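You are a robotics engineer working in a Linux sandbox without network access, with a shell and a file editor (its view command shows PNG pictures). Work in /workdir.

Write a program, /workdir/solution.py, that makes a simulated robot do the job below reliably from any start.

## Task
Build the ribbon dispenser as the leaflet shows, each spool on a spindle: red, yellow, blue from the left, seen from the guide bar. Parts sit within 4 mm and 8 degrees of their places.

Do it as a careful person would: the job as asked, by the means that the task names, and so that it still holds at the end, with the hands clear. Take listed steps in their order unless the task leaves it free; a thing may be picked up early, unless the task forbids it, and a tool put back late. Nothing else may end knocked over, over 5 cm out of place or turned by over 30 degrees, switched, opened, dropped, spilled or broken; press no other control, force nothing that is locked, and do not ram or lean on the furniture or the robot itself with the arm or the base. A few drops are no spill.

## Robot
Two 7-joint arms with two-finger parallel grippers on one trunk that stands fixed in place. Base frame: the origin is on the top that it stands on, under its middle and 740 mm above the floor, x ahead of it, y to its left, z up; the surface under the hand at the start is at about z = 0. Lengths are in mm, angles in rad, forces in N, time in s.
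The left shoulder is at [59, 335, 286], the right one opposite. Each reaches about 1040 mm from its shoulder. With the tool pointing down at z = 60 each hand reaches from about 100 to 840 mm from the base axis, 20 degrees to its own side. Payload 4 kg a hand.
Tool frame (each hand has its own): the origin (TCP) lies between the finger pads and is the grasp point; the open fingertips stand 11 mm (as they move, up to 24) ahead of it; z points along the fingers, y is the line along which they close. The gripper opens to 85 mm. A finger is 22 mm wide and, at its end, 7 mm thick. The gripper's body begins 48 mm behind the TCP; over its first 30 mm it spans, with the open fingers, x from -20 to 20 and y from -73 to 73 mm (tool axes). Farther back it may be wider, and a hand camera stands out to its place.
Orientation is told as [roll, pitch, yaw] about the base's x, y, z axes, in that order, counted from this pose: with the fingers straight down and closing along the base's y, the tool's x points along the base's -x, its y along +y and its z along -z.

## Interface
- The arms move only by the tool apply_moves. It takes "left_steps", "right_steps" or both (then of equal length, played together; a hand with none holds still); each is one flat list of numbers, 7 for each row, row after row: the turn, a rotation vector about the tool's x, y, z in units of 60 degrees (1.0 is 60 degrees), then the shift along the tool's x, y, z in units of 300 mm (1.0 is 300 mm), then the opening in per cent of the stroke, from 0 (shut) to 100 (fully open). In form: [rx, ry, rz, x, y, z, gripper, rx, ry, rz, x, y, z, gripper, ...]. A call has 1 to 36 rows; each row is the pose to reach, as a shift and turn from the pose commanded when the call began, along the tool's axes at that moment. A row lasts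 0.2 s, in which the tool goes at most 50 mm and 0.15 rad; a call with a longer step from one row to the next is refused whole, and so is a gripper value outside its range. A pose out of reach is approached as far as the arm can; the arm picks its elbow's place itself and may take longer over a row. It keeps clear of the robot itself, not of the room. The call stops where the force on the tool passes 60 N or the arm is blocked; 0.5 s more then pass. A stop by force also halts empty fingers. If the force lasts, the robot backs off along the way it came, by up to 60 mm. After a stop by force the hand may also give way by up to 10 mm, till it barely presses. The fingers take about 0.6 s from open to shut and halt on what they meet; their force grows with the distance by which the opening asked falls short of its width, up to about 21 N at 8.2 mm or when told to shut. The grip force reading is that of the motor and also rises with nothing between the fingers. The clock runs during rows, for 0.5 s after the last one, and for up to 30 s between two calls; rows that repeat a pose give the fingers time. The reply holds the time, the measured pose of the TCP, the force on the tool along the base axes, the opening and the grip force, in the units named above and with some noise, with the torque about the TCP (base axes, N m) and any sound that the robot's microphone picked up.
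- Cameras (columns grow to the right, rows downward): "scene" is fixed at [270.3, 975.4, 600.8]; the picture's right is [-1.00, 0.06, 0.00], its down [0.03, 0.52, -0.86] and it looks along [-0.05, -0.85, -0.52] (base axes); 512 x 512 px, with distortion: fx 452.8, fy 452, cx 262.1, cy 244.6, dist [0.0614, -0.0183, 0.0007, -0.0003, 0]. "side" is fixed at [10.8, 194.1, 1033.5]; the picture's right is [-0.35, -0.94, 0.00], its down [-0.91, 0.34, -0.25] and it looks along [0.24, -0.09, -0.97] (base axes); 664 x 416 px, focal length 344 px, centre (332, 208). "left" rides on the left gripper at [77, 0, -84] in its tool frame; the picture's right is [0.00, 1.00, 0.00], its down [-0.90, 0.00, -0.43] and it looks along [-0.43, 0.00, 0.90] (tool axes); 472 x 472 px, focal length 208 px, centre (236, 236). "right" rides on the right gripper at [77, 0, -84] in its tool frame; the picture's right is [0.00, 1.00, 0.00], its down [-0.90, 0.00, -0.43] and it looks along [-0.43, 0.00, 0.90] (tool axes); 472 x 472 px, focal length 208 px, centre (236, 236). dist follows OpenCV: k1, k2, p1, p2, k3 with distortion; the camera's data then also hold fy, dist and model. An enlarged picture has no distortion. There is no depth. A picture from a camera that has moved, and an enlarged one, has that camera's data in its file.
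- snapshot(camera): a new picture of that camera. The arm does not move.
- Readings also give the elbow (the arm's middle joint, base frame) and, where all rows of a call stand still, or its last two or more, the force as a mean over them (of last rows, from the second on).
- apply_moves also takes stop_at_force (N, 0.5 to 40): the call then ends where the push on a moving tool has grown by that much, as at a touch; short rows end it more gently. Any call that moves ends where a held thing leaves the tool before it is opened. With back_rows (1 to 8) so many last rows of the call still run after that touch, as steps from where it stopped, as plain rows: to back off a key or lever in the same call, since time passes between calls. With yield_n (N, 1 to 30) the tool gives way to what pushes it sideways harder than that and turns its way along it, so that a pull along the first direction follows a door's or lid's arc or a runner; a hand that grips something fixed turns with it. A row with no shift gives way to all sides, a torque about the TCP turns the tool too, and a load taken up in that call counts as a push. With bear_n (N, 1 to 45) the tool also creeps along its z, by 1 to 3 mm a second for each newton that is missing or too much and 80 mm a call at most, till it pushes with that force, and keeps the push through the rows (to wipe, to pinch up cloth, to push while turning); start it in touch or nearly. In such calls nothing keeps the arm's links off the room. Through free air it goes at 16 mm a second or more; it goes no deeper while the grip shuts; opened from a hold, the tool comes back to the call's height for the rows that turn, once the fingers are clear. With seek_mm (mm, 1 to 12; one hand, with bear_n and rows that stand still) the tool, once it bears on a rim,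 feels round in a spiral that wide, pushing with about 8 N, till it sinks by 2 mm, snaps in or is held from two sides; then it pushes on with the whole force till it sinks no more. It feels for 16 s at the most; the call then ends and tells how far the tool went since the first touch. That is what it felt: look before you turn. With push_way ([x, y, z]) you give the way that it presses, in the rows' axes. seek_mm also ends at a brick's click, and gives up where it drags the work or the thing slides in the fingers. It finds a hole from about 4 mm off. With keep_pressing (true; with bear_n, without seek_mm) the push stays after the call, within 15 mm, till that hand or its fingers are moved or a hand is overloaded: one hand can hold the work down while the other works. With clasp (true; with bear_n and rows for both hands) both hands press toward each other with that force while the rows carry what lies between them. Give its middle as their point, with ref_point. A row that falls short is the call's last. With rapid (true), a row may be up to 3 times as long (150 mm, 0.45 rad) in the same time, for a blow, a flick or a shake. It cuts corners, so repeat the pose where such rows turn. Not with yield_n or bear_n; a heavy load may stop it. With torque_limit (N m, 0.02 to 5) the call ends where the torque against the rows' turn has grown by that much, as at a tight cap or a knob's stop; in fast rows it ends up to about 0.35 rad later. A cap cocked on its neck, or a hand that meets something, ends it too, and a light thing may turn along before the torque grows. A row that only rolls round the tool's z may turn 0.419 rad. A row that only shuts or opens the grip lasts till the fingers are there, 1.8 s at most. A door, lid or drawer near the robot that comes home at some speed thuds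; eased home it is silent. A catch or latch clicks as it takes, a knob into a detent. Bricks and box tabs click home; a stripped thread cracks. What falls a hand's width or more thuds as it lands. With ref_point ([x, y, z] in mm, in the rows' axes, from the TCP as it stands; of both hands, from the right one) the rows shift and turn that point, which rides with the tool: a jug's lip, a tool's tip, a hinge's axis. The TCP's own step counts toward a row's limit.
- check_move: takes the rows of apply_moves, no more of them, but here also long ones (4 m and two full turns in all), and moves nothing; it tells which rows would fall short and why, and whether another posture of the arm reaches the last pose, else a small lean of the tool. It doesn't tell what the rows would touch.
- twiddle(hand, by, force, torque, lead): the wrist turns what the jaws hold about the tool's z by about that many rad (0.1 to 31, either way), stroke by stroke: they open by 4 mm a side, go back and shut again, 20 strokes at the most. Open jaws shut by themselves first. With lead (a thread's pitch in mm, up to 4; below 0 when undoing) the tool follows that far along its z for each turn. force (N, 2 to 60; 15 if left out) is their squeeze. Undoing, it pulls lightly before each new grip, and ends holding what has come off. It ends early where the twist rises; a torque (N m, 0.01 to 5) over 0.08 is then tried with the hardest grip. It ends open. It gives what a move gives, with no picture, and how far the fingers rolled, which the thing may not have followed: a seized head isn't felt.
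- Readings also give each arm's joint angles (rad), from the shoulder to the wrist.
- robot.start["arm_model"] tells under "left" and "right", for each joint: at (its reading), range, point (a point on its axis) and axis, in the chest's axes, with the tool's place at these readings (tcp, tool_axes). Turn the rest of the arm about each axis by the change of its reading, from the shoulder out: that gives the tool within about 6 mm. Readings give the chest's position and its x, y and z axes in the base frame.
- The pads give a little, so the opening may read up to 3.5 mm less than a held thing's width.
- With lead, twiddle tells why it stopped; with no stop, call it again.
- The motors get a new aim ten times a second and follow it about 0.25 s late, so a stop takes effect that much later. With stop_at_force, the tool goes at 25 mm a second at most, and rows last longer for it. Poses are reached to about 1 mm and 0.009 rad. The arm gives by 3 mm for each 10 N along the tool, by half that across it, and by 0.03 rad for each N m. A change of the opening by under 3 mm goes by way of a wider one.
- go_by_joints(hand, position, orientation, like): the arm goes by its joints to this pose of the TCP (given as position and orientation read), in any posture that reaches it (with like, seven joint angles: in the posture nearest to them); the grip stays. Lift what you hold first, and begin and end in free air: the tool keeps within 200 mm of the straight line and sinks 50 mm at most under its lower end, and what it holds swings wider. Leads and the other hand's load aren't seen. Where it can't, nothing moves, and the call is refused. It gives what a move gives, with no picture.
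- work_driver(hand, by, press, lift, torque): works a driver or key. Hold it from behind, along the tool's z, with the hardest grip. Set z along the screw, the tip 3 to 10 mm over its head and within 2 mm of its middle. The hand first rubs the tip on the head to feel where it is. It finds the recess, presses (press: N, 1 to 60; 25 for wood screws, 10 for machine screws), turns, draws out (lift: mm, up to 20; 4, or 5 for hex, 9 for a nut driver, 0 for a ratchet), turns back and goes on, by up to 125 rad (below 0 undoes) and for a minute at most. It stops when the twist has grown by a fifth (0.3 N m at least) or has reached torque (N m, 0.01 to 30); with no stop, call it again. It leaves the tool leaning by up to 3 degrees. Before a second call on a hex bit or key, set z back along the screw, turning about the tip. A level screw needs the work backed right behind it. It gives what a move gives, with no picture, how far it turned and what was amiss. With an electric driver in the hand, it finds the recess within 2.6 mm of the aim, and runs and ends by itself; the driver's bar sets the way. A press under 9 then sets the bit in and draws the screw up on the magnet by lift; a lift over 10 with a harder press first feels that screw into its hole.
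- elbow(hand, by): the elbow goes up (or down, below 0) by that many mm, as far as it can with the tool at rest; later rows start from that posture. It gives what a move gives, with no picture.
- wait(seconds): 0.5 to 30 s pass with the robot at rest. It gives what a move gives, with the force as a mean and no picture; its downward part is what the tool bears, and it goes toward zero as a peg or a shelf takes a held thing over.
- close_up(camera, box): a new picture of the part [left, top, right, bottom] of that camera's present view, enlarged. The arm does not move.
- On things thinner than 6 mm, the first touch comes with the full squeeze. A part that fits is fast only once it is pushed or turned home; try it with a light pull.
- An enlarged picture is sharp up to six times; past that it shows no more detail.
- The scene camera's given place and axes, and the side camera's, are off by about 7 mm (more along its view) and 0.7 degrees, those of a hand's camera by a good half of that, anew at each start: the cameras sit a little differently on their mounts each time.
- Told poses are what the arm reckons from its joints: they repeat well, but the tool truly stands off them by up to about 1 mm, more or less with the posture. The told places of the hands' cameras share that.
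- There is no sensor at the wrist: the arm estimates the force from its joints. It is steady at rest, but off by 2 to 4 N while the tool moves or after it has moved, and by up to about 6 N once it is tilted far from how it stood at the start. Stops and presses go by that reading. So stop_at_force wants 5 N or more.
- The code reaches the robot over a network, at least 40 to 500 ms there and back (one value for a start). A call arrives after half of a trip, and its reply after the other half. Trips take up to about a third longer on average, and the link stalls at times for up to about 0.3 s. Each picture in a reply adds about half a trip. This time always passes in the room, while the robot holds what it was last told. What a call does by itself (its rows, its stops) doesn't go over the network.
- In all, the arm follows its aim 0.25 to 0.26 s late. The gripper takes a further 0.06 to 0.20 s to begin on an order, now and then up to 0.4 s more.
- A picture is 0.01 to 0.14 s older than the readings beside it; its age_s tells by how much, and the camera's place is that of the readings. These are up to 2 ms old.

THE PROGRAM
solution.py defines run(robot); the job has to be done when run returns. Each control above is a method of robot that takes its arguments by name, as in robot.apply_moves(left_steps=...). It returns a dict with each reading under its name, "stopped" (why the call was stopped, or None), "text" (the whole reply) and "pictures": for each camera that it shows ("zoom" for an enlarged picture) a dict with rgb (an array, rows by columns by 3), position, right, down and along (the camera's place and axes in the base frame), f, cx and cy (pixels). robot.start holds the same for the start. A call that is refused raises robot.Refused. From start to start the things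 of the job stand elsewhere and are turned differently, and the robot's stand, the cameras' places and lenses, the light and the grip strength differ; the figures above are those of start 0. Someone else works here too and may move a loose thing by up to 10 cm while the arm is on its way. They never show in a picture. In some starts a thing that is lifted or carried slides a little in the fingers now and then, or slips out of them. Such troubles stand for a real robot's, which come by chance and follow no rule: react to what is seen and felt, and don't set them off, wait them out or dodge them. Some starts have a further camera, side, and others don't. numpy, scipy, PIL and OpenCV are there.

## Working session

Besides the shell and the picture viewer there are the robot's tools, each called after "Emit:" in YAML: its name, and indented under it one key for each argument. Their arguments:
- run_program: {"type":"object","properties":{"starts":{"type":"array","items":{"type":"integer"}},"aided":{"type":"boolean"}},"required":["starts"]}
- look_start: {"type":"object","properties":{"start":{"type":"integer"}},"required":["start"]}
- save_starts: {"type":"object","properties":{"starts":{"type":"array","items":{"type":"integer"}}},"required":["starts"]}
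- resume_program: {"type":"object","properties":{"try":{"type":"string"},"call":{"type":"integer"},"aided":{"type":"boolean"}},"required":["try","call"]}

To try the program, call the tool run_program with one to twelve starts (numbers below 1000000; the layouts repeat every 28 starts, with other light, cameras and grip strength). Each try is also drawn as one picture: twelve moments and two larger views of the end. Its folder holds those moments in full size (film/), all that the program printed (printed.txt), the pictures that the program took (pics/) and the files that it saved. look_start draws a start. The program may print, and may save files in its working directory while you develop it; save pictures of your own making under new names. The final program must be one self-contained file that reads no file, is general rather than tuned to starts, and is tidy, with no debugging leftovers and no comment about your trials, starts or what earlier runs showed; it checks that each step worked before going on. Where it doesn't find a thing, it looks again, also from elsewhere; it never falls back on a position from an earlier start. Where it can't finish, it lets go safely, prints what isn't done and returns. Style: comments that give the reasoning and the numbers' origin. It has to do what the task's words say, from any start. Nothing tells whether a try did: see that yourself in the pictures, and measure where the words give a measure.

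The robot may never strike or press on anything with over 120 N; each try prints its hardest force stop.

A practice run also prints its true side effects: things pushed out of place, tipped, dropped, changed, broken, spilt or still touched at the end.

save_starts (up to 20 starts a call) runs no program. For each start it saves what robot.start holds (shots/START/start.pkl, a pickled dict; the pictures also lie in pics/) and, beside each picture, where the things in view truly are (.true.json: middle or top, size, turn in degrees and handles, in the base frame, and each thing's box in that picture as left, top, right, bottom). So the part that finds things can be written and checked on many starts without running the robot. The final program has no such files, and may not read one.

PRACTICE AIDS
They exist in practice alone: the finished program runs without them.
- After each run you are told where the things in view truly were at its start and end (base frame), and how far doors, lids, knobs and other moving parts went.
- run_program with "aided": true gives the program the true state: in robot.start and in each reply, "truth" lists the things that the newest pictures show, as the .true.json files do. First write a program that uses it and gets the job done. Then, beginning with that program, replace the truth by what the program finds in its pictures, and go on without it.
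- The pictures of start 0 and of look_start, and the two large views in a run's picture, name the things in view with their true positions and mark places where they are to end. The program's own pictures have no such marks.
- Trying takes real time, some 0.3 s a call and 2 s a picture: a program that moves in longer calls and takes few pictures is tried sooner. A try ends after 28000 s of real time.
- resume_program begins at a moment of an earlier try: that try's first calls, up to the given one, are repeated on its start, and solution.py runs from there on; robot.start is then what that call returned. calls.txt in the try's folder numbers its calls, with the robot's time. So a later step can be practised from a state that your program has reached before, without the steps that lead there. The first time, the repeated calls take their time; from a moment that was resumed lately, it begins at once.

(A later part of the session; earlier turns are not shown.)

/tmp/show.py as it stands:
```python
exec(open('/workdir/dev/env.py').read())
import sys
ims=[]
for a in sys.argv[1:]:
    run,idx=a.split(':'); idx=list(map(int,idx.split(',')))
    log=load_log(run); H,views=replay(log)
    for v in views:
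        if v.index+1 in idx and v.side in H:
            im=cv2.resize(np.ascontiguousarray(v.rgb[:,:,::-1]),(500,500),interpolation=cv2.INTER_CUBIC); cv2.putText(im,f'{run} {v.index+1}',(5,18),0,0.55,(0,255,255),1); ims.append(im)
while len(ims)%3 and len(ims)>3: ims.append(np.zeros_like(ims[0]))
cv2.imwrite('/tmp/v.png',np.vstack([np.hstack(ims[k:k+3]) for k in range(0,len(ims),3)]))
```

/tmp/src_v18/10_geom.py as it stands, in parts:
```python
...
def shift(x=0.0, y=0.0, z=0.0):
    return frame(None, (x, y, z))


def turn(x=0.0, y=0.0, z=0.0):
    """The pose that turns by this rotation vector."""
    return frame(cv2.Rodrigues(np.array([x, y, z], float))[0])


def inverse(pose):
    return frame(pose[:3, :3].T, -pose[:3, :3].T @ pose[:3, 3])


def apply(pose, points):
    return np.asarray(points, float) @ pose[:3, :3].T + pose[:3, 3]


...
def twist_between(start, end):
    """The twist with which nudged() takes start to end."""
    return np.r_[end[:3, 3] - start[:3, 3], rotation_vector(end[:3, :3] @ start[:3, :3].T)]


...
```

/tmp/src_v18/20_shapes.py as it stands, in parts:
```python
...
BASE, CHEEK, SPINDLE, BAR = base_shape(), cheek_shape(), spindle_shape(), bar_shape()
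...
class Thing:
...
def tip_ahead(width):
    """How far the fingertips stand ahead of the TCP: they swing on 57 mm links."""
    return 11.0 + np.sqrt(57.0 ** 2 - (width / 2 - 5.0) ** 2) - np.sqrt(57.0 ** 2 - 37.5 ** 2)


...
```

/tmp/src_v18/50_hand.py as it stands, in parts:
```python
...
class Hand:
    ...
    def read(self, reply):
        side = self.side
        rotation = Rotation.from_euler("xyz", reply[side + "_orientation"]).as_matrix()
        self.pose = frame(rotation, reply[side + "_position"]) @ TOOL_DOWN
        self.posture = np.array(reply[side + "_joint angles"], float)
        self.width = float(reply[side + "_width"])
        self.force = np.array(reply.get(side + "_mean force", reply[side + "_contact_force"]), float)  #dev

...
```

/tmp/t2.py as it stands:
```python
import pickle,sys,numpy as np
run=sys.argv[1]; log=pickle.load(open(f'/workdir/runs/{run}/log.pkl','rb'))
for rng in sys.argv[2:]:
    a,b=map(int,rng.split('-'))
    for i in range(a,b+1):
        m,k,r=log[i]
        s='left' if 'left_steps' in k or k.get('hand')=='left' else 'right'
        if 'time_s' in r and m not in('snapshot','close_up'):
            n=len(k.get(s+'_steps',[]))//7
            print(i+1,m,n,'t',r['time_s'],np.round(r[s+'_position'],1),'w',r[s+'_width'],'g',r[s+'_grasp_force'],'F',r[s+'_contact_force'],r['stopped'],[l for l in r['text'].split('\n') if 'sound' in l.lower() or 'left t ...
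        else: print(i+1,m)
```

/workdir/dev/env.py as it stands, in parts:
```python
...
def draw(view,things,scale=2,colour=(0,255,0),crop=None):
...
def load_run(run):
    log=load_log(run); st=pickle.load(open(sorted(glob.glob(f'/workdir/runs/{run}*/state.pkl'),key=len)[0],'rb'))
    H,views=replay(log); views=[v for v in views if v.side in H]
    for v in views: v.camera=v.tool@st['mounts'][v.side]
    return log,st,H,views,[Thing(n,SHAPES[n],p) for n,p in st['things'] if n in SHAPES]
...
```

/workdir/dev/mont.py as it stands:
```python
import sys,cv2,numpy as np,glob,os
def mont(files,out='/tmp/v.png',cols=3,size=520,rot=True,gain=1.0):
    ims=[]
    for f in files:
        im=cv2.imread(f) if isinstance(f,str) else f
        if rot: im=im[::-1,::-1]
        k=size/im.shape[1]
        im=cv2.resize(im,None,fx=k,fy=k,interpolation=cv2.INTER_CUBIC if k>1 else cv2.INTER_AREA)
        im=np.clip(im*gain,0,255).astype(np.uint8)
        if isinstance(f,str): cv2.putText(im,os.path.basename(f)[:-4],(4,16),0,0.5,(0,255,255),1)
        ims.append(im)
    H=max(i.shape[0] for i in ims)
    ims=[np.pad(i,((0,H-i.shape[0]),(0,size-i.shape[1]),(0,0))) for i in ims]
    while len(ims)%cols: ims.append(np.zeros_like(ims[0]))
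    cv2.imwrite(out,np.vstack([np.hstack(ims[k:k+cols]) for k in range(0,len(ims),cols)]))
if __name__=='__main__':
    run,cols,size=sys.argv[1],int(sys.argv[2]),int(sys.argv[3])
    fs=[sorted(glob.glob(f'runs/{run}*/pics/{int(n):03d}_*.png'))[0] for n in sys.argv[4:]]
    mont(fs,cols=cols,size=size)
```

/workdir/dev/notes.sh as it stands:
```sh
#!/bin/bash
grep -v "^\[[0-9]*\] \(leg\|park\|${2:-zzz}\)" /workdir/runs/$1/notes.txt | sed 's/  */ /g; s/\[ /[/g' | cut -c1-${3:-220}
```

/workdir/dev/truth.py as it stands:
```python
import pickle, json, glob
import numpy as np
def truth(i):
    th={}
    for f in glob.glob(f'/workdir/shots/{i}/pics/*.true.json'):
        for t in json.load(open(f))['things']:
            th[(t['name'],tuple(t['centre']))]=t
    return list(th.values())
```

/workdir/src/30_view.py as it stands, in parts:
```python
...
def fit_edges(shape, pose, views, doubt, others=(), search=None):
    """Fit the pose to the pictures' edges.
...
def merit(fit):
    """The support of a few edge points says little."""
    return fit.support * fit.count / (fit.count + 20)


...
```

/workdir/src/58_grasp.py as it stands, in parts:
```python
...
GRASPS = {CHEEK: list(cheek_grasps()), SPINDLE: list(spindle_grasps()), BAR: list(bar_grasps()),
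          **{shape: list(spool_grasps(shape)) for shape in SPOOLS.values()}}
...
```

View /tmp/v.png

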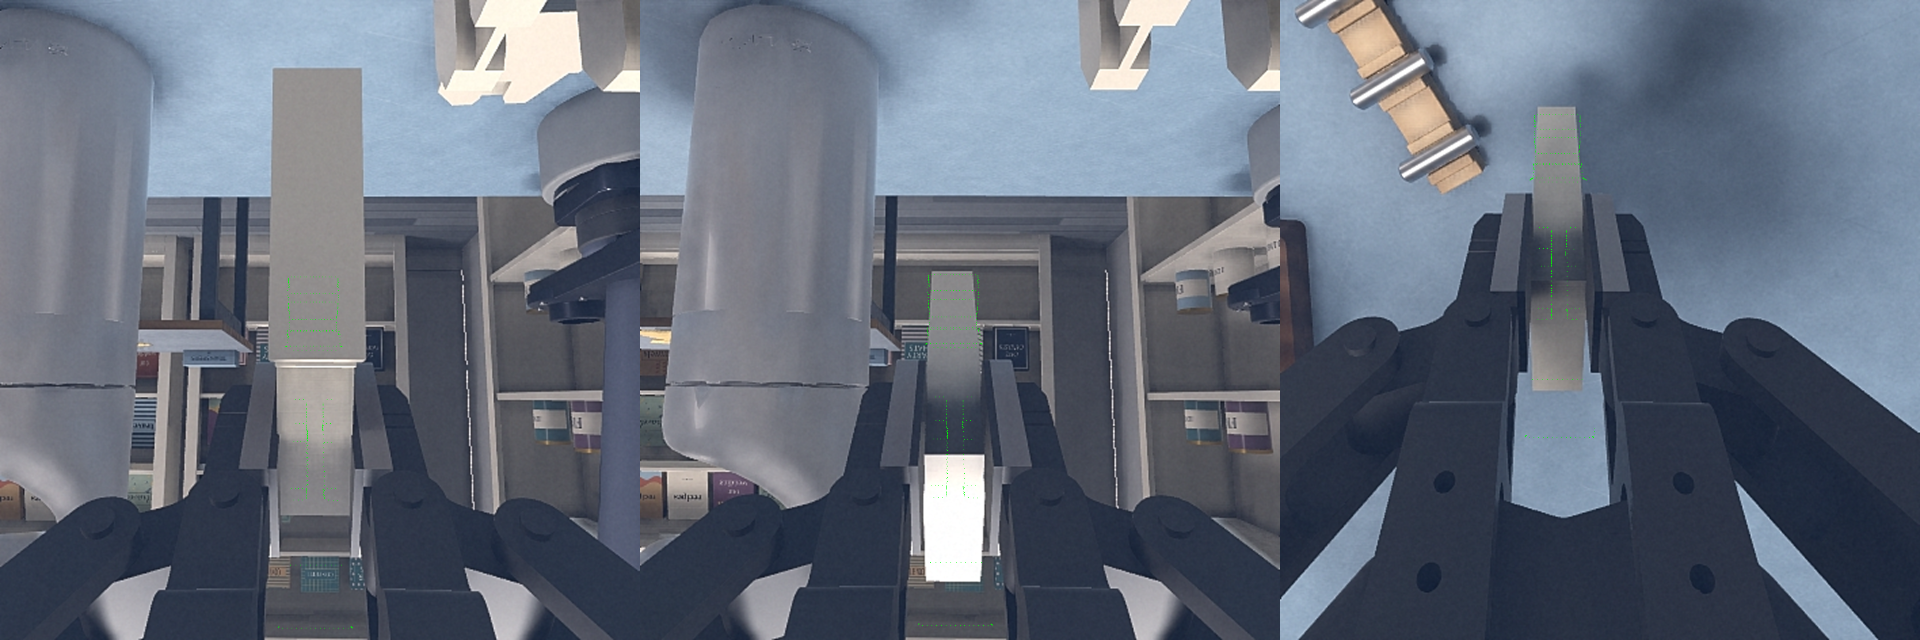

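```bash
cd /workdir; cat > /tmp/a21b.py <<'E'
exec(open('/workdir/dev/env.py').read())
run='019_start21'
log,st,H,views,things=load_run(run)
V={v.index+1:v for v in views}
cands=[g for g in GRASPS[CHEEK] if g.plain]
for k in (26,27,28,29):
    v=V[277]; f=fit_edges(CHEEK,v.tool@inverse(cands[k].tool),[v],(0.5,0.5,0.5,0.01,0.01,0.01)); print(k,f.support,f.count)
    if f.support>0.8: g=cands[k]
ims=[]
for i in (446,453,474):
    v=V[i]; v.blockers=v.blockers[:1]
    pose=v.tool@inverse(g.tool)
    x,y,z=v.tool[:3,:3].T
    pivot=apply(v.tool,(0,0,tip_ahead(14)-10)); lever=pose[:3,3]-pivot
    ax,ay,az=(np.r_[a,0,0,0] for a in (x,y,z)); bx,by,bz=(np.r_[np.cross(a,lever),a] for a in (x,y,z))
    doubt=np.array([3*ax,0.7*ay,3*az,0.01*bx,0.08*by,0.01*bz])
    t=time.time(); res=[]
    for ang in np.arange(-1.5,1.51,0.25):
        for dx,dz in itertools.product((-16,-8,0,8,16),(0,8,16,24)):
            p=shift(*dx*x+dz*z)@shift(*pivot)@turn(*ang*y)@shift(*-pivot)@pose
            f=fit_edges(CHEEK,p,[v],doubt,(),[5*ax,5*az,0.14*by])
            res.append((merit(f),ang,dx,dz,f))
    res.sort(key=lambda r:-r[0]); print(i,time.time()-t)
    for r in res[:6]: print('  ',round(r[0],2),r[1:4],round(r[4].support,2),r[4].count,twist_between(inverse(g.tool),inverse(v.tool)@r[4].pose), apply(inverse(r[4].pose),pivot))
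    ims.append(cv2.resize(draw(v,[Thing('c',CHEEK,res[0][4].pose)],2),(640,640)))
cv2.imwrite('/tmp/v.png',np.hstack(ims))
E
python3 /tmp/a21b.py
```

```text
26 0.09090909090909091 220
27 0.20304568527918782 197
28 1.0 124
29 0.75 104
446 3.155099868774414
   0.54 (np.float64(0.5), 0, 0) 0.74 54 [  7.14  -0.1  -33.56   0.     0.51   0.  ] [-0.2  12.31 55.35]
   0.48 (np.float64(0.25), -16, 0) 0.71 41 [ -6.92  -0.2  -23.06   0.     0.39  -0.  ] [-0.13  5.37 42.28]
   0.47 (np.float64(-1.5), -8, 16) 0.55 119 [-87.71  -0.05  44.68   0.    -1.58   0.  ] [ 0.2  12.1  81.19]
   0.46 (np.float64(0.5), -16, 0) 0.69 39 [ -6.88  -0.3  -23.11  -0.     0.39  -0.  ] [-0.22  5.41 42.31]
   0.45 (np.float64(-0.5), -16, 0) 0.57 79 [-35.83   1.59  13.13   0.    -0.3    0.02] [  1.28 -13.78  40.89]
   0.45 (np.float64(-0.5), -16, 8) 0.57 79 [-35.9    1.57  13.21   0.    -0.3    0.02] [  1.27 -13.89  40.9 ]
453 3.099313735961914
   0.5 (np.float64(-1.0), -16, 16) 0.59 113 [-70.82  -0.15  58.45  -0.    -1.2   -0.  ] [-0.32  0.81 88.95]
   0.5 (np.float64(-1.0), -16, 24) 0.59 109 [-70.96  -0.02  63.02  -0.    -1.16   0.  ] [-0.21 -1.36 93.42]
   0.48 (np.float64(-1.5), -16, 0) 0.56 117 [-94.16  -0.05  32.1   -0.01  -1.68   0.  ] [-0.56  6.93 74.57]
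   0.48 (np.float64(-1.25), -8, 24) 0.56 114 [-73.9   -0.46  54.44  -0.    -1.29  -0.  ] [-0.71  4.54 85.78]
   0.47 (np.float64(-1.5), -8, 8) 0.56 117 [-88.4   -0.09  35.15  -0.01  -1.55   0.01] [-0.5   4.01 74.05]
   0.47 (np.float64(-1.5), -8, 0) 0.54 127 [-89.41  -0.26  31.05  -0.01  -1.63   0.  ] [-0.79  6.6  70.97]
474 2.963778018951416
   0.48 (np.float64(-0.25), -16, 8) 0.6 80 [-28.97   1.63  16.34   0.    -0.25   0.01] [  1.47 -12.51  47.  ]
   0.46 (np.float64(-1.5), -16, 8) 0.54 116 [-94.51  -0.06  42.72   0.    -1.63  -0.  ] [ 0.06  9.65 83.27]
   0.45 (np.float64(-0.5), -16, 8) 0.55 83 [-37.72   1.5   19.53   0.    -0.39   0.02] [  1.3  -15.21  46.35]
   0.45 (np.float64(-0.5), -8, 0) 0.57 72 [-25.52  -0.44   7.03  -0.    -0.3   -0.  ] [-0.34 -2.06 42.16]
   0.44 (np.float64(-1.5), -16, 16) 0.52 113 [-93.99  -0.03  44.92   0.    -1.59  -0.  ] [ 0.01  8.55 84.98]
   0.44 (np.float64(-1.5), -16, 0) 0.51 111 [-88.65  -0.12  28.03  -0.01  -1.51   0.01] [-0.93 -3.43 68.28]
```

View /tmp/v.png

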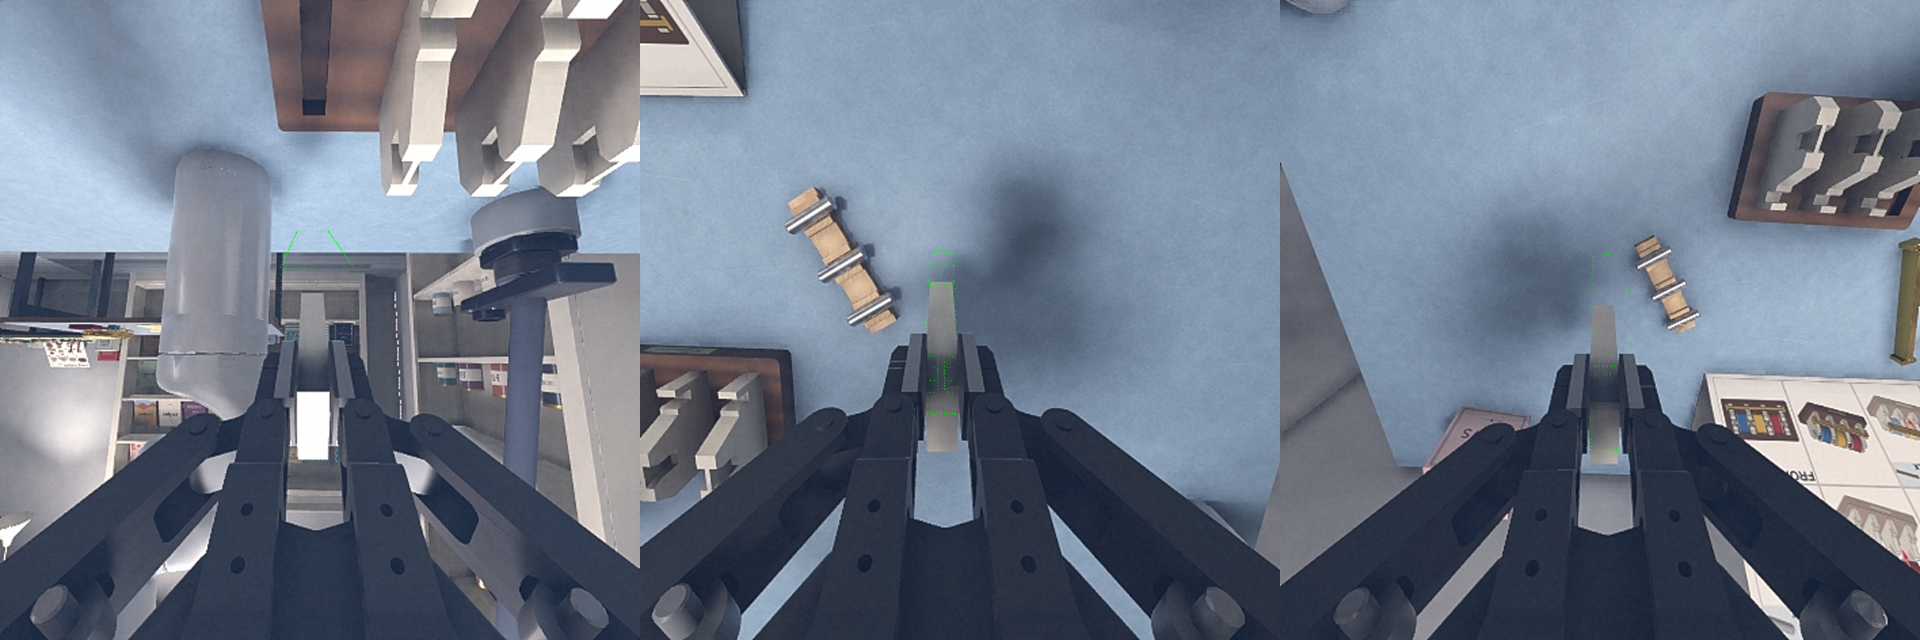

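```bash
cd /workdir; cat runs/01[89]_*/notes.txt | grep "\] load [^f]" | sed 's/  */ /g; s/ spool//' | awk '{m=$4*$5/($5+20); if(m<0.76) print m,$0}' | sort -n | cut -c1-120 | tail -40; bash dev/notes.sh 019_start23 'find\|calibrate\|review\|measure\|load free\|anyhow\|locate' 150 | awk '/take spindle/{f=1} f' | head -120
```

```text
0.346667 [490] load cheek 0.48 52 [ 8.24 0.31 -28.67 5.09 535.09 4.43]
0.370877 [498] load cheek 0.42 151 [ -4.79 0.89 20.62 27.74 -107.92 14.34]
0.401961 [514] load cheek 0.5 82 [ 7.69 2.91 -1.45 -1.07 212. -6.89]
0.40381 [482] load cheek 0.53 64 [ 6.13 -5.06 -18.23 0.15 296.09 10.73]
0.403846 [465] load cheek 0.5 84 [ -5.32 0.04 18.61 1.81 -365.13 9.07]
0.405263 [522] load cheek 0.55 56 [ 3.37 1.61 4.9 6.39 369.59 -2.54]
0.423529 [453] load cheek 0.6 48 [ -3.66 -0.16 5.54 -0.69 -28.42 13.17]
0.425106 [506] load cheek 0.54 74 [ 6.52 3.73 -27.28 -3.53 562.27 3.21]
0.435616 [474] load cheek 0.6 53 [ -0.52 0.04 0.27 0.37 -14.46 0.23]
0.506 [462] load cheek 0.69 55 [ 5.68 0.24 -3.75 1.38 -44.33 -0.87]
0.57 [371] load spindle 0.69 95 [ -3.37 0.59 5.83 0.69 -165.1 4.54]
0.6 [446] load cheek 0.84 50 [ 1.25 3.2 -28.97 -8.41 388.85 16.07]
0.6 [449] load cheek 0.84 50 [-0.1 0.05 0.11 0.43 -1.67 0.37]
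0.64 [424] load spindle 0.8 80 [ -3.43 0.62 7.52 -0.21 -233.39 9.41]
0.667895 [284] load spindle 0.81 94 [ -3.57 0.58 6.25 -0.32 -120.34 7.08]
0.669389 [390] load spindle 0.79 111 [ -4.4 0.54 5.83 -0.28 -37.43 4.36]
0.672252 [318] load spindle 0.82 91 [ -3.71 0.59 6.82 -0.27 -122.09 7.27]
0.68875 [264] load spindle 0.87 76 [ -2.72 0.61 5.83 -0.33 -160.45 6.82]
0.700313 [187] load spindle 0.83 108 [ -3.71 0.02 2.1 0.49 149.57 3.54]
0.706119 [222] load cheek 0.83 114 [ -3.21 -0.67 3.49 -0.38 -48.28 -5.31]
0.714142 [452] load spindle 0.81 149 [ 0. 0.07 -0.06 0.06 0.32 0.56]
0.73361 [348] load spindle 0.8 221 [ 0.2 -0.01 -0.4 0.06 8.12 -2.13]
0.734426 [401] load spindle 0.8 224 [ 0.26 0.04 -0.61 0.06 7.3 -0.49]
0.741064 [333] load spindle 0.81 215 [-0.15 -0.14 0.38 -0.04 -1.9 -2.6 ]
0.742632 [236] load spindle 0.83 170 [-0.01 0.13 0.08 0.12 -2.69 0.77]
0.744 [339] load spindle 0.84 155 [-0.05 -0.05 0.09 -0.05 -1.21 -0.04]
0.745842 [337] load spindle 0.93 81 [ 0.25 0.04 0.1 0.05 -66.08 1.53]
0.748636 [102] load cheek 0.81 244 [ 0.3 -0.22 -0.42 -0.89 0.57 0.64]
0.751092 [295] load spindle 0.82 218 [ 0.24 -0.01 -0.54 0.01 6.98 -0.5 ]
0.75195 [430] load spindle 0.82 221 [ 0.43 0.13 -0.88 0.16 13.23 -1.53]
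0.752231 [386] load spindle 0.82 222 [-0.07 -0.03 0.13 -0.08 0.73 1.17]
0.753216 [134] load cheek 0.8 322 [ 1.69 -0.39 -0.95 2.6 1.47 -1.59]
0.759118 [280] load spindle 0.89 116 [-0.08 -0.14 -0.03 0.03 -7.11 -3.48]
0.759958 [449] load spindle 0.83 217 [-0.21 -0.3 1.06 -0.73 -4.19 8.78]
[138] take spindle left 0. 0.02 0.
[145] width 11.5 [0.11 0.37 -0.41 -0. 0. -0. ]
[150] load spindle 0.97 218 [0.15 -0.06 0.21 0.19 -2.95 -6.61]
[156] thread 31.54 1.47 [-31.54 -0.16 -0.26] [0.57 -1.21 0.77]
[158] thread 22.31 1.39 [-22.31 0.4 -0.41] [-0.21 -0.75 0.68]
[160] thread 12.89 1.55 [-12.89 0.5 -0.23] [-0.94 0.42 0.14]
[166] stick 0.95 94 0.02 [0.49, 0.95, 0.48, 0.38, 0.23, 0.39, 0.5, 0.5, 0.26]
[168] take red spool left 0.01 0.08 0.
[174] stick 0.96 97 -0.53 [0.49, 0.96, 0.54, 0.39, 0.27, 0.27, 0.27, 0.29, 0.38]
[176] width 55.3 [-0.33 -0.09 -0.33 -0. -0. 0. ]
[179] CHAOS red spool [345.84 248.39 153.2 ] [-1.49 -12.37 15. 0.12 0.18 0.13]
[182] TROUBLE coming down: the red spool has left the fingers
[199] verify red spool 0.22 1885 [351.46 240.12 67.44] [1.62 -5.15 -0.22 -0.76 0.81 -11.33]
[199] verify free 0.94 2272 [349.45 251.98 92. ] [-0.85 0.52 -0.1 ]
[199] take red spool left 2.82 59.02 0.
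[206] stick 0.36 158 -22.17 [0.46, 0.37, 0.24, 0.25, 0.26, 0.19, 0.24, 0.22, 0.36]
[206] TROUBLE the spindle has shifted in the red spool
[215] take red spool left 3.15 4.36 0.
[222] width 55.6 [-0.34 -0.2 -0.07 -0. 0. 0. ]
[225] load red spool 0.86 510 [-0.24 -0.31 0.39 -3.31 3.44 -2.1 ]
[225] set down red spool True [395.64 393.25 38.12] 54.22
[228] load red spool 0.87 511 [0.01 0.01 -0.01 -1.78 -1.44 -1.28]
[228] CHAOS red spool [395.54 393.46 152.62] [-4.05 8.47 15. -0.08 -0.11 -0.05]
[231] TROUBLE lining up: the red spool has left the fingers
[249] verify red spool 0.33 1895 [323.37 352.52 15.65] [-1.28 -0.1 0.56 -0.47 1.51 -12.68]
[249] verify free 0.95 2113 [323.35 353.92 25.95] [-0.89 0.42 0.18]
[249] take spindle left 3.14 4.05 0.
[252] TROUBLE the spindle is not where it should be
[269] verify spindle 0.39 612 [345.03 253.76 84.15] [-3.35 -2.59 -0.58 -0.21 -0.62 -239.67]
[269] verify free 0.73 425 [345.96 249.16 69.4 ] [0.05 -0.16 -0.99]
[269] take red spool left 4.02 8.56 0.
[276] width 55.6 [-0.27 -0.15 0.43 -0. -0. -0. ]
[279] load red spool 0.87 509 [0.24 -0.3 0.47 1.99 1.36 1.63]
[279] set down red spool True [395.64 393.25 38.12] 54.12
[282] load red spool 0.87 509 [-0.01 -0.04 -0. 1.5 -2.13 1.1 ]
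[289] take spindle left 3.09 2.61 0.
[296] width 11.5 [-0.37 -0.36 0.33 0. -0. -0. ]
[299] load spindle 0.87 156 [-0.61 -0.27 -0.37 0.3 53.88 0.09]
[299] set down spindle True [330. 0. 6.] 2.93
[301] load spindle 0.92 158 [-0.16 -0. 0.22 -0.05 -2.02 -1.06]
[308] take spindle left 0. 0.02 0.
[315] width 11.5 [-0.03 0.02 0.49 -0. -0. -0. ]
[320] load spindle 0.97 220 [-0.1 -0.2 0.08 -0.18 1.88 -1.94]
[326] thread 32.18 1.31 [-32.18 0.33 -0.07] [-2.18 -0.4 -0.06]
[328] thread 23.32 2.07 [-23.32 0.14 -0.46] [-1.7 -0.98 0.15]
[330] thread 15.39 3.71 [-15.39 0.06 -0.33] [-1.92 -0.22 -0.29]
[332] thread 13.17 4.72 [-13.17 -0.24 -0.35] [-0.81 -0.03 -0.05]
[338] stick 0.94 95 -0.27 [0.56, 0.94, 0.51, 0.27, 0.48, 0.52, 0.52, 0.24, 0.25]
[340] take red spool left 0.51 0.12 0.
[346] stick 0.95 95 -0.87 [0.53, 0.95, 0.95, 0.55, 0.33, 0.22, 0.26, 0.25, 0.36]
[348] width 54.9 [0.13 -0.12 0.36 0. -0. 0. ]
[351] CHAOS red spool [346.21 249.04 153.31] [5.29 -1.09 15. -0.12 0.14 0.05]
[354] TROUBLE coming down: the red spool has left the fingers
[371] verify red spool 0.25 1764 [335.61 246.54 66.8 ] [-3.15 -1.5 -0.84 0.41 -0.56 -71.23]
[371] verify free 0.84 2340 [350.44 253.52 91.38] [0.76 -0.46 0.45]
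[371] take red spool left 2.79 37.9 1.05
[377] stick 0.65 69 -19.05 [0.0, 0.0, 0.0, 0.19, 0.3, 0.62, 0.62, 0.65, 0.59]
[377] TROUBLE the spindle has shifted in the red spool
[386] take red spool left 3.14 4.08 0.
[393] width 55.3 [-0.04 -0.24 0.38 -0. -0. 0. ]
[396] load red spool 0.86 501 [0.16 -0.34 -0.2 -1.43 1.02 -0.77]
[396] set down red spool True [395.64 393.25 38.12] 54.12
[398] load red spool 0.87 501 [0.02 -0.02 -0.02 -0.52 -2.99 -0.36]
[398] CHAOS red spool [395.64 393.96 153.5 ] [-13.69 5.77 15. 0.18 -0.14 -0.08]
[401] TROUBLE lining up: the red spool has left the fingers
[419] verify red spool 0.85 1980 [407.31 471.67 15.02] [-0.2 -0.32 -0.11 1.88 0.38 -18.81]
[419] take red spool left 4.6 35.91 0.
[426] width 56. [-0.38 0.02 0.06 0. 0. 0. ]
[429] load red spool 0.88 506 [0.37 0.26 -0.03 -0.08 -2.82 -0.26]
[429] set down red spool True [395.64 393.25 38.12] 53.87
[429] CHAOS red spool [407.6 470.97 140.04] [-12.37 1.98 15. 0.2 0.07 -0.14]
[432] TROUBLE the left arm on its way: the red spool has left the fingers
[449] verify red spool 0.93 1956 [393.06 477.59 15.2 ] [-0.01 -0.04 0.06 0.01 0.25 -32.91]
[449] take red spool left 4.94 36.01 0.
[456] width 56. [0.19 0.08 0.1 -0. 0. -0. ]
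[459] load red spool 0.87 509 [-0.43 -0.24 -0.64 0.18 -4.14 0.3 ]
[459] set down red spool True [395.64 393.25 38.12] 53.6
[462] load red spool 0.87 501 [0.02 -0.02 0.03 0.26 1.85 0.21]
[469] take spindle left 0. 0.02 0.
[477] width 11.5 [-0.23 0.12 0.05 0. -0. 0. ]
[482] load spindle 0.98 219 [0.03 -0.06 0.07 0.03 0.4 -3.77]
[488] thread 34.96 3.91 [-34.96 -0.21 -0.26] [0.11 -0.42 -0.77]
[490] thread 27.89 6.51 [-27.89 -0.53 -0.28] [-1.25 -0.5 0.29]
[492] thread 19.87 8.24 [-19.87 -0.53 -0.23] [-0.19 -0.46 0.98]
[492] TROUBLE the spindle does not go into the red spool
[497] load spindle 0.98 218 [-0.01 -0.03 -0.22 0. 11.21 -2.22]
[503] thread 34.97 3.83 [-34.97 -0.14 -0.44] [-1.61 -0.61 1.34]
[505] thread 28.33 6.91 [-28.33 -0.1 -0.58] [-0.92 -0.31 0.44]
[507] thread 22.9 10.6 [-22.9 0.12 -0.55] [-1.07 -1.28 1.19]
[507] TROUBLE the spindle does not go into the red spool
[518] load spindle 0.98 220 [-0.05 0.02 -0.15 0.02 10.97 0.05]
[524] thread 32.97 2.38 [-32.97 0.25 -0.65] [-2.17 -0.99 1.17]
[526] thread 25.97 4.94 [-25.96 -0.38 -0.7 ] [-2.93 -0.93 1.2 ]
[528] thread 18.96 7.64 [-18.95 -0.32 -0.58] [-1.74 -1.81 0.99]
[530] thread 14.44 10.41 [-14.43 0.04 -0.48] [-3.38 -1.14 -0.1 ]
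[530] TROUBLE the spindle does not go into the red spool
[539] load spindle 0.96 220 [-0.19 -0.01 0.12 -0. 6.63 0.67]
[539] set down spindle True [277.35 -67.31 19.8 ] 1.79
[541] load spindle 0.96 220 [-0.04 -0.01 0.13 -0.01 -0.47 0.4 ]
[548] take spindle left 0.01 0.11 0.
[555] width 11.5 [-0.03 -0.22 -0.23 -0. 0. 0. ]
[560] load spindle 0.96 220 [0.19 -0.15 0.3 -0.56 -6.15 9. ]
[566] thread 31.18 0.69 [-31.18 -0.18 -0.31] [-1.52 -0.02 0.6 ]
[568] thread 23.57 2.87 [-23.57 0.12 -0.53] [-2.19 -0.68 0.07]
[570] thread 15.47 4.12 [-15.47 -0.4 -0.42] [-1.78 -1.27 0.23]
[572] thread 12.95 5.05 [-12.95 0.04 -0.41] [-1.34 -1.75 1.48]
[578] stick 0.94 94 -0.2 [0.55, 0.94, 0.59, 0.38, 0.25, 0.2, 0.2, 0.22, 0.29]
[580] take red spool left 0.6 0.11 0.
[586] stick 0.96 93 -0.11 [0.61, 0.96, 0.51, 0.39, 0.24, 0.18, 0.18, 0.17, 0.22]
[588] width 54.9 [0.13 -0.2 0.2 0. -0. -0. ]
[591] load red spool 0.95 650 [0.21 -0.42 -0.01 -0.69 -0.02 -0.11]
[591] set down red spool True [395.64 393.25 38.12] 0.07
[593] load red spool 0.96 647 [0.01 -0.01 -0. -0.02 0.07 -0.02]
[600] take red spool left 0.5 0.1 0.
[606] stick 0.95 95 0.1 [0.47, 0.95, 0.51, 0.41, 0.28, 0.21, 0.23, 0.35, 0.39]
[608] width 54.9 [0.11 0.18 -0.18 -0. -0. -0. ]
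[611] load red spool 0.95 643 [0.32 -0.2 -0.13 -0.35 -0.54 0.25]
[611] set down red spool True [395.64 393.25 38.12] 0.17
[613] load red spool 0.94 634 [-0.01 0.02 -0. 0.03 -0.1 -0.05]
[620] take red spool left 0.5 0.02 0.
```

```bash
cd /workdir; bash dev/notes.sh 019_start23 'find\|calibrate\|review\|measure\|load\|anyhow\|locate\|stick\|width' 150 | awk '/^.620/{f=1} f' | awk 'NR<8||NR>50' | head -30; cat > /tmp/a23.py <<'E'
exec(open('/workdir/dev/env.py').read())
log,st,H,views,things=load_run('019_start23')
for t in things: print(t.name,t.pose[:3,3],t.pose[:3,0])
E
python3 /tmp/a23.py; tail -25 runs/019_start23/printed.txt | cut -c1-200; ls runs/019_start23; cat dev/recorder.py
```

```text
[620] take red spool left 0.5 0.02 0.
[631] set down red spool True [395.64 393.25 38.12] 0.16
[640] take red spool left 0.5 0.09 0.
[651] set down red spool True [395.64 393.25 38.12] 0.22
[660] take red spool left 0.5 0.08 0.
[671] set down red spool True [395.64 393.25 38.12] 0.2
[680] take red spool left 0.5 0.08 0.
base [305.13 221.47   0.24] [-0.68 -0.74  0.  ]
leaflet [560.58 -38.92   1.32] [-0.65 -0.76 -0.  ]
yellow spool [475.04 351.15  37.98] [0.47 0.88 0.  ]
blue spool [319.43 433.36  37.84] [0.47 0.88 0.  ]
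spool rest [395.57 393.31   0.12] [0.47 0.88 0.  ]
spindle rest [252.72 -29.63  -0.15] [ 0.84  0.55 -0.  ]
bar [468.35 186.66   9.39] [-0.68 -0.73 -0.  ]
spindle [331.16  -0.21   6.7 ] [1.   0.   0.01]
spindle [346.63 249.07  98.72] [-0.44 -0.48  0.76]
red spool [396.04 393.04  37.83] [0.47 0.89 0.  ]
spindle [395.89 392.76  37.83] [0.47 0.89 0.  ]
Trouble: the cheek has slid in the fingers.
Trouble: coming down: the red spool has left the fingers.
Trouble: the spindle has shifted in the red spool.
Trouble: lining up: the red spool has left the fingers.
Trouble: the spindle is not where it should be.
Trouble: coming down: the red spool has left the fingers.
Trouble: the spindle has shifted in the red spool.
Trouble: lining up: the red spool has left the fingers.
Trouble: the left arm on its way: the red spool has left the fingers.
Trouble: the spindle does not go into the red spool.
Trouble: the spindle does not go into the red spool.
Trouble: the spindle does not go into the red spool.
Not finished, as too much went wrong; not in place: the red spool, the yellow spool, the blue spool, the bar.
real s 2696 cpu 931
calls.txt
film
film.png
log.pkl
notes.txt
pics
printed.txt
snaps.pkl
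solution.py
state.pkl
import pickle as _pickle, time as _time, traceback as _tb
class _Rec:
    def __init__(s,robot): s._r=robot; s.start=robot.start; s.Refused=robot.Refused; s.log=[('start',{},robot.start)]
    def __getattr__(s,name):
        def call(**kw):
            if len(s.log)>_MOST[0]: raise RuntimeError('dev call limit')
            try: rep=getattr(s._r,name)(**kw)
            except s._r.Refused as e:
                s.log.append((name,kw,{'refused':str(e)})); raise
            s.log.append((name,kw,rep)); return rep
        return call
_MOST=[900]; _REC=[None]; _JOB=[None]
def _recorded(f,robot):
    r=_Rec(robot); _REC[0]=r; t=_time.time()
    try: f(r)
    except Exception: NOTES.append(_tb.format_exc()); print(_tb.format_exc()[-700:])
    finally:
        _pickle.dump(r.log,open('log.pkl','wb')); open('notes.txt','w').write('\n'.join(NOTES)+'\n')
        j=_JOB[0]
        if j: _pickle.dump(dict(mounts={h.side:h.mount for h in j.hands},parks={h.side:h.park for h in j.hands},fence=j.scene.fence,things=[(t.name,t.pose) for t in j.scene.things]),open('state.pkl','wb'))
        print('real s',round(_time.time()-t),'cpu',round(_time.process_time()))
```

```bash
cd /workdir; bash dev/notes.sh 019_start24 'find\|calibrate\|measure\|load free' 230 | awk '/CHAOS red/{f=1} f' | head -40; python3 - <<'E'
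exec(open('/workdir/dev/env.py').read())
log,st,H,views,things=load_run('019_start24')
for t in things: print(t.name,t.pose[:3,3],t.pose[:3,0])
E
```

```text
[226] CHAOS red spool [207.31 48.12 153.45] [1.81 -1.7 15. -0.13 0. -0.06]
[229] TROUBLE coming down: the red spool has left the fingers
[237] review base 0.77 1627
[237] review bar 0.98 298
[237] locate red spool [((1.0, 0.61, 338), [204.0, 58.0, 68.0]), ((0.74, 0.64, 166), [218.0, 53.0, 28.0]), ((0.74, 0.6, 198), [213.0, 49.0, 28.0]), ((0.74, 0.55, 158), [217.0, 50.0, 28.0])]
[246] verify red spool 0.3 1620 [203.98 59.7 67.24] [0.43 1.33 -0.31 -0.56 -0.1 121.85]
[246] anyhow [0.3 0.3 0.28 0.27 0.25 0.28 0.28 0.28] 2059
[246] verify free 0.3 2059 [205.21 63.66 72.89] [-0.8 0.59 -0.14]
[255] verify red spool 0.22 887 [215.53 53.3 27.91] [-2.25 0.13 -0.1 -0. -0.32 -7.96]
[255] anyhow [0.26 0.25 0.24 0.25 0.24 0.25 0.23 0.24] 2146
[255] verify free 0.26 2146 [207.48 59.57 70.93] [0.88 -0.36 -0.3 ]
[264] verify red spool 0.28 966 [211.23 51.79 27.98] [-2.13 2.5 0.01 0.06 -0.04 -115.78]
[264] anyhow [0.27 0.27 0.25 0.24 0.26 0.22 0.22 0.25] 2685
[264] verify free 0.27 2685 [206.24 59.32 84.16] [-0.68 -0.66 -0.33]
[273] verify red spool 0.22 987 [224.56 49.6 28.22] [3.29 -2.72 0.2 -0.16 -0.17 80.58]
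[273] anyhow [0.26 0.27 0.25 0.26 0.24 0.23 0.25 0.24] 2363
[273] verify free 0.26 2363 [205.35 61.78 75.38] [-0.78 0.54 0.3 ]
[282] verify red spool 0.18 1782 [208.9 51.13 152.61] [0.4 2.31 -0.04 0.44 -0.01 -2.29]
[282] anyhow [0.36 0.37 0.35 0.34 0.36 0.37 0.34 0.34] 1179
[282] verify free 0.36 1179 [203.9 65.46 61.48] [-0.88 0.41 0.26]
[292] locate red spool [((1.13, 0.55, 2770), [206.0, 59.0, 68.0]), ((0.72, 0.52, 1392), [210.0, 45.0, 28.0]), ((0.72, 0.5, 1129), [218.0, 50.0, 28.0]), ((0.72, 0.5, 1167), [217.0, 51.0, 28.0])]
[301] verify red spool 0.22 1016 [211.92 43.49 28.03] [1.61 -1.41 0.02 -0.26 0.25 10.65]
[301] anyhow [0.24 0.23 0.22 0.21 0.24 0.24 0.24 0.22] 2341
[301] verify free 0.24 2341 [205.58 64.11 69.93] [0.66 0.35 0.66]
[310] verify red spool 0.22 931 [212.92 47.48 28.01] [1.57 0.4 0.06 -0.02 -0.04 97.76]
[310] anyhow [0.24 0.24 0.23 0.25 0.23 0.23 0.23 0.22] 2217
[310] verify free 0.24 2217 [205.41 63.34 67.04] [0.67 0.52 0.53]
[319] locate red spool [((1.11, 0.56, 3923), [204.0, 59.0, 68.0]), ((0.69, 0.53, 1877), [206.0, 50.0, 28.0]), ((0.69, 0.52, 1563), [218.0, 52.0, 28.0]), ((0.69, 0.51, 1714), [216.0, 54.0, 28.0])]
[328] verify red spool 0.22 840 [214.58 52.79 28. ] [-0.93 -1.18 0.04 0.03 -0.17 -63.9 ]
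[328] anyhow [0.25 0.23 0.24 0.26 0.24 0.25 0.24 0.23] 2563
[328] verify free 0.25 2563 [206.08 63.35 79.26] [0.71 -0.69 -0.13]
[334] locate red spool [((1.11, 0.56, 4871), [207.0, 58.0, 69.0]), ((0.69, 0.53, 2138), [205.0, 50.0, 28.0]), ((0.69, 0.51, 1780), [218.0, 52.0, 28.0]), ((0.69, 0.51, 2184), [208.0, 61.0, 28.0])]
[343] verify red spool 0.21 1015 [208.77 58.33 27.93] [0.8 -2.84 -0.01 0.01 -0. 18.58]
[343] anyhow [0.26 0.28 0.26 0.25 0.25 0.24 0.23 0.23] 2060
[343] verify free 0.26 2060 [211.81 59.48 68.71] [-0.88 -0.27 -0.39]
[349] locate red spool [((1.12, 0.53, 4953), [207.0, 56.0, 68.0]), ((0.69, 0.52, 2389), [212.0, 44.0, 28.0]), ((0.69, 0.51, 1964), [218.0, 52.0, 28.0]), ((0.69, 0.5, 1950), [216.0, 49.0, 28.0])]
[356] locate red spool [((1.12, 0.53, 4953), [207.0, 56.0, 68.0]), ((0.69, 0.52, 2389), [212.0, 44.0, 28.0]), ((0.69, 0.51, 1964), [218.0, 52.0, 28.0]), ((0.69, 0.5, 1950), [216.0, 49.0, 28.0])]
[362] locate red spool [((1.12, 0.53, 4953), [207.0, 56.0, 68.0]), ((0.69, 0.52, 2389), [212.0, 44.0, 28.0]), ((0.69, 0.51, 1964), [218.0, 52.0, 28.0]), ((0.69, 0.5, 1950), [216.0, 49.0, 28.0])]
[369] locate red spool [((1.12, 0.54, 5036), [207.0, 56.0, 68.0]), ((0.69, 0.52, 2408), [212.0, 44.0, 28.0]), ((0.69, 0.51, 1964), [218.0, 52.0, 28.0]), ((0.69, 0.5, 1950), [216.0, 49.0, 28.0])]
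[377] locate red spool [((1.12, 0.54, 5036), [207.0, 56.0, 68.0]), ((0.69, 0.52, 2408), [212.0, 44.0, 28.0]), ((0.69, 0.51, 1964), [218.0, 52.0, 28.0]), ((0.69, 0.5, 1950), [216.0, 49.0, 28.0])]
base [220.03  96.4   -0.13] [ 0.01  1.   -0.  ]
leaflet [611.14  52.13   2.03] [-0.04 -1.    0.  ]
yellow spool [433.   324.7   37.94] [-0.1   0.99  0.  ]
blue spool [257.8  305.22  37.78] [-0.12  0.99 -0.  ]
spool rest [342.96 314.87  -0.23] [ 0.11 -0.99  0.  ]
spindle rest [ 391.58 -192.19    0.79] [-0.46  0.89 -0.  ]
bar [397.11 156.03   9.97] [ 1.    0.04 -0.  ]
spindle [ 391.59 -192.16   20.79] [-0.46  0.89 -0.  ]
spindle [ 351.65 -212.89   20.84] [-0.46  0.89 -0.  ]
```

```bash
cd /workdir; python3 /tmp/show.py 019_start24:238,239,242,245,241,244; python3 /tmp/t2.py 019_start24 236-246 | cut -c1-100
```

```text
237 snapshot
238 go_by_joints 0 t 516.5 [203.4  58.1 220. ] w 85.2 g 0.2 F [0.5, 0.1, 0.7] None []
239 snapshot
240 close_up
241 go_by_joints 0 t 523.5 [203.2  57.6 219.8] w 85.2 g 0.1 F [0.0, 0.6, 0.5] None []
242 snapshot
243 close_up
244 go_by_joints 0 t 530.5 [203.6  57.7 220.1] w 85.2 g 0.1 F [-1.5, 0.6, -0.3] None []
245 snapshot
246 close_up
247 go_by_joints 0 t 533.9 [218.5  53.2 220.1] w 85.2 g 0.1 F [-1.9, 0.6, 1.1] None []
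```

View /tmp/v.png

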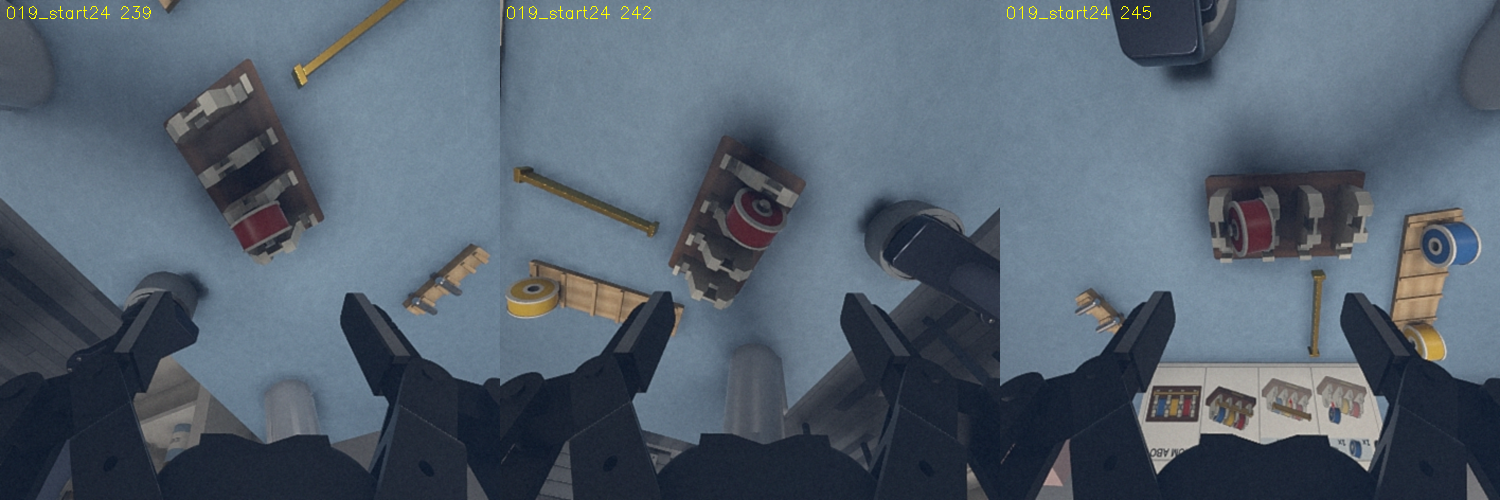

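```bash
cd /workdir; bash dev/notes.sh 019_start21 'find\|calibrate\|measure\|load free' 200 | awk '/^.527/{f=1} f' | head -24; for r in runs/019_*; do echo $r; grep "verify free" $r/notes.txt | awk '$4>0.7' | sed 's/  */ /g' | cut -c1-100; done; python3 /tmp/show.py 019_start21:537,540,543,538,541,544
```

```text
[527] TROUBLE the left arm on its way: the cheek has left the fingers
[535] review base 0.95 1371
[535] review spindle rest 0.76 419
[535] locate cheek [((1.21, 0.69, 180), [380.0, -38.0, 7.0]), ((1.02, 0.62, 176), [380.0, -38.0, 7.0]), ((1.01, 0.54, 206), [324.0, -17.0, 7.0]), ((1.02, 0.48, 222), [391.0, 17.0, 7.0])]
[544] verify cheek 0.6 755 [380.46 -37.68 5.89] [0.36 0.18 -1.21 0.17 0.6 -5.2 ]
[544] anyhow [0.93 0.93 0.93 0.93 0.93 0.93 0.43 0.5 ] 1434
[544] verify free 0.93 1434 [379.19 -35.21 5.87] [-0.92 0. 0.4 ]
[553] verify cheek 0.46 853 [380.23 -36.85 8.5 ] [-0.02 0.82 1.32 3.14 1.42 7.08]
[553] anyhow [0.94 0.94 0.94 0.94 0.94 0.94 0.94 0.94] 1435
[553] verify free 0.94 1435 [379.28 -35.2 5.93] [-0.92 -0. 0.4 ]
[562] verify cheek 0.29 963 [319.89 -17.36 7.97] [-4.45 -0.47 0.94 1.14 -1.12 -10.92]
[562] anyhow [0.93 0.93 0.93 0.93 0.93 0.93 0.5 0.5 ] 1429
[562] verify free 0.5 1647 [378.54 -34.03 5.3 ] [-0.81 0. 0.59]
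[571] verify cheek 0.28 1054 [388.57 12.12 7.16] [-2.41 -4.83 0.22 -0.11 0.03 -2.56]
[571] anyhow [0.93 0.93 0.93 0.93 0.93 0.93 0.93 0.93] 1418
[571] verify free 0.93 1418 [379.15 -35.23 5.68] [-0.92 0. 0.4 ]
[580] verify cheek 0.3 714 [327.58 -21.58 217.28] [-6.24 0.85 0.27 -0.9 -2.25 -58.66]
[580] anyhow [0.58 0.46 0.46 0.49 0.51 0.42 0.48 0.48] 392
[580] verify free 0.49 408 [385.58 9.66 43.14] [0.8 0.5 -0.34]
[586] locate cheek [((1.31, 0.73, 1431), [380.0, -37.0, 8.0]), ((1.06, 0.63, 1399), [380.0, -38.0, 7.0]), ((1.12, 0.48, 1677), [384.0, 13.0, 7.0]), ((1.07, 0.5, 1609), [324.0, -17.0, 7.0])]
[593] locate cheek [((1.29, 0.71, 1530), [380.0, -37.0, 7.0]), ((1.09, 0.64, 1511), [380.0, -37.0, 7.0]), ((1.11, 0.49, 1830), [384.0, 13.0, 8.0]), ((1.07, 0.51, 1741), [324.0, -17.0, 8.0])]
[599] locate cheek [((1.29, 0.71, 1714), [380.0, -37.0, 7.0]), ((1.09, 0.65, 1656), [380.0, -37.0, 7.0]), ((1.12, 0.5, 1994), [384.0, 13.0, 8.0]), ((1.07, 0.5, 1963), [324.0, -17.0, 8.0])]
[607] locate cheek [((1.29, 0.71, 1813), [380.0, -38.0, 7.0]), ((1.09, 0.65, 1738), [380.0, -37.0, 7.0]), ((1.11, 0.52, 2120), [384.0, 13.0, 8.0]), ((1.07, 0.52, 2102), [324.0, -17.0, 8.0])]
[613] locate cheek [((1.29, 0.7, 1875), [380.0, -38.0, 7.0]), ((1.1, 0.65, 1826), [380.0, -38.0, 7.0]), ((1.11, 0.53, 2115), [386.0, 12.0, 7.0]), ((1.07, 0.51, 2181), [324.0, -17.0, 8.0])]
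runs/019_start19
[233] verify free 0.82 514 [269.59 169.09 5.59] [-0.01 0.18 -0.98]
[320] verify free 0.82 514 [346.87 184.85 5.84] [-0.03 0.84 -0.53]
[349] verify free 0.8 522 [342.38 128.17 5.25] [-0.04 0.81 0.59]
runs/019_start21
[96] verify free 0.96 1321 [296.18 144.8 18.73] [-0.96 -0.29 0. ]
[169] verify free 0.92 1364 [291.01 225.51 20.56] [0.95 0.31 0.08]
[242] verify free 0.82 942 [ 329.69 -202.46 72.84] [ 0. 0. -1.]
[544] verify free 0.93 1434 [379.19 -35.21 5.87] [-0.92 0. 0.4 ]
[553] verify free 0.94 1435 [379.28 -35.2 5.93] [-0.92 -0. 0.4 ]
[571] verify free 0.93 1418 [379.15 -35.23 5.68] [-0.92 0. 0.4 ]
[631] verify free 0.95 1432 [379.55 -35.23 5.62] [-0.92 -0. 0.4 ]
runs/019_start22
[161] verify free 0.79 494 [444.44 -5.47 5.88] [-0.02 0.05 -1. ]
[183] verify free 0.75 477 [419.87 -10.94 7.82] [ 0.12 -0.41 -0.9 ]
[239] verify free 0.86 491 [529.58 -0.68 6.11] [ 0.01 0.81 -0.58]
[268] verify free 0.8 502 [311.07 -45.39 4.91] [-0.01 -0.99 -0.14]
[328] verify free 0.88 2026 [610. -3.59 37.76] [-0. -0.08 -1. ]
runs/019_start23
[199] verify free 0.94 2272 [349.45 251.98 92. ] [-0.85 0.52 -0.1 ]
[249] verify free 0.95 2113 [323.35 353.92 25.95] [-0.89 0.42 0.18]
[269] verify free 0.73 425 [345.96 249.16 69.4 ] [ 0.05 -0.16 -0.99]
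[371] verify free 0.84 2340 [350.44 253.52 91.38] [ 0.76 -0.46 0.45]
runs/019_start24
[90] verify free 0.9 1198 [231.95 165.68 29.4 ] [ 1. 0. -0.01]
runs/019_start26
[460] verify free 0.89 38 [179.38 585.87 192.88] [-0.03 0.2 -0.98]
```

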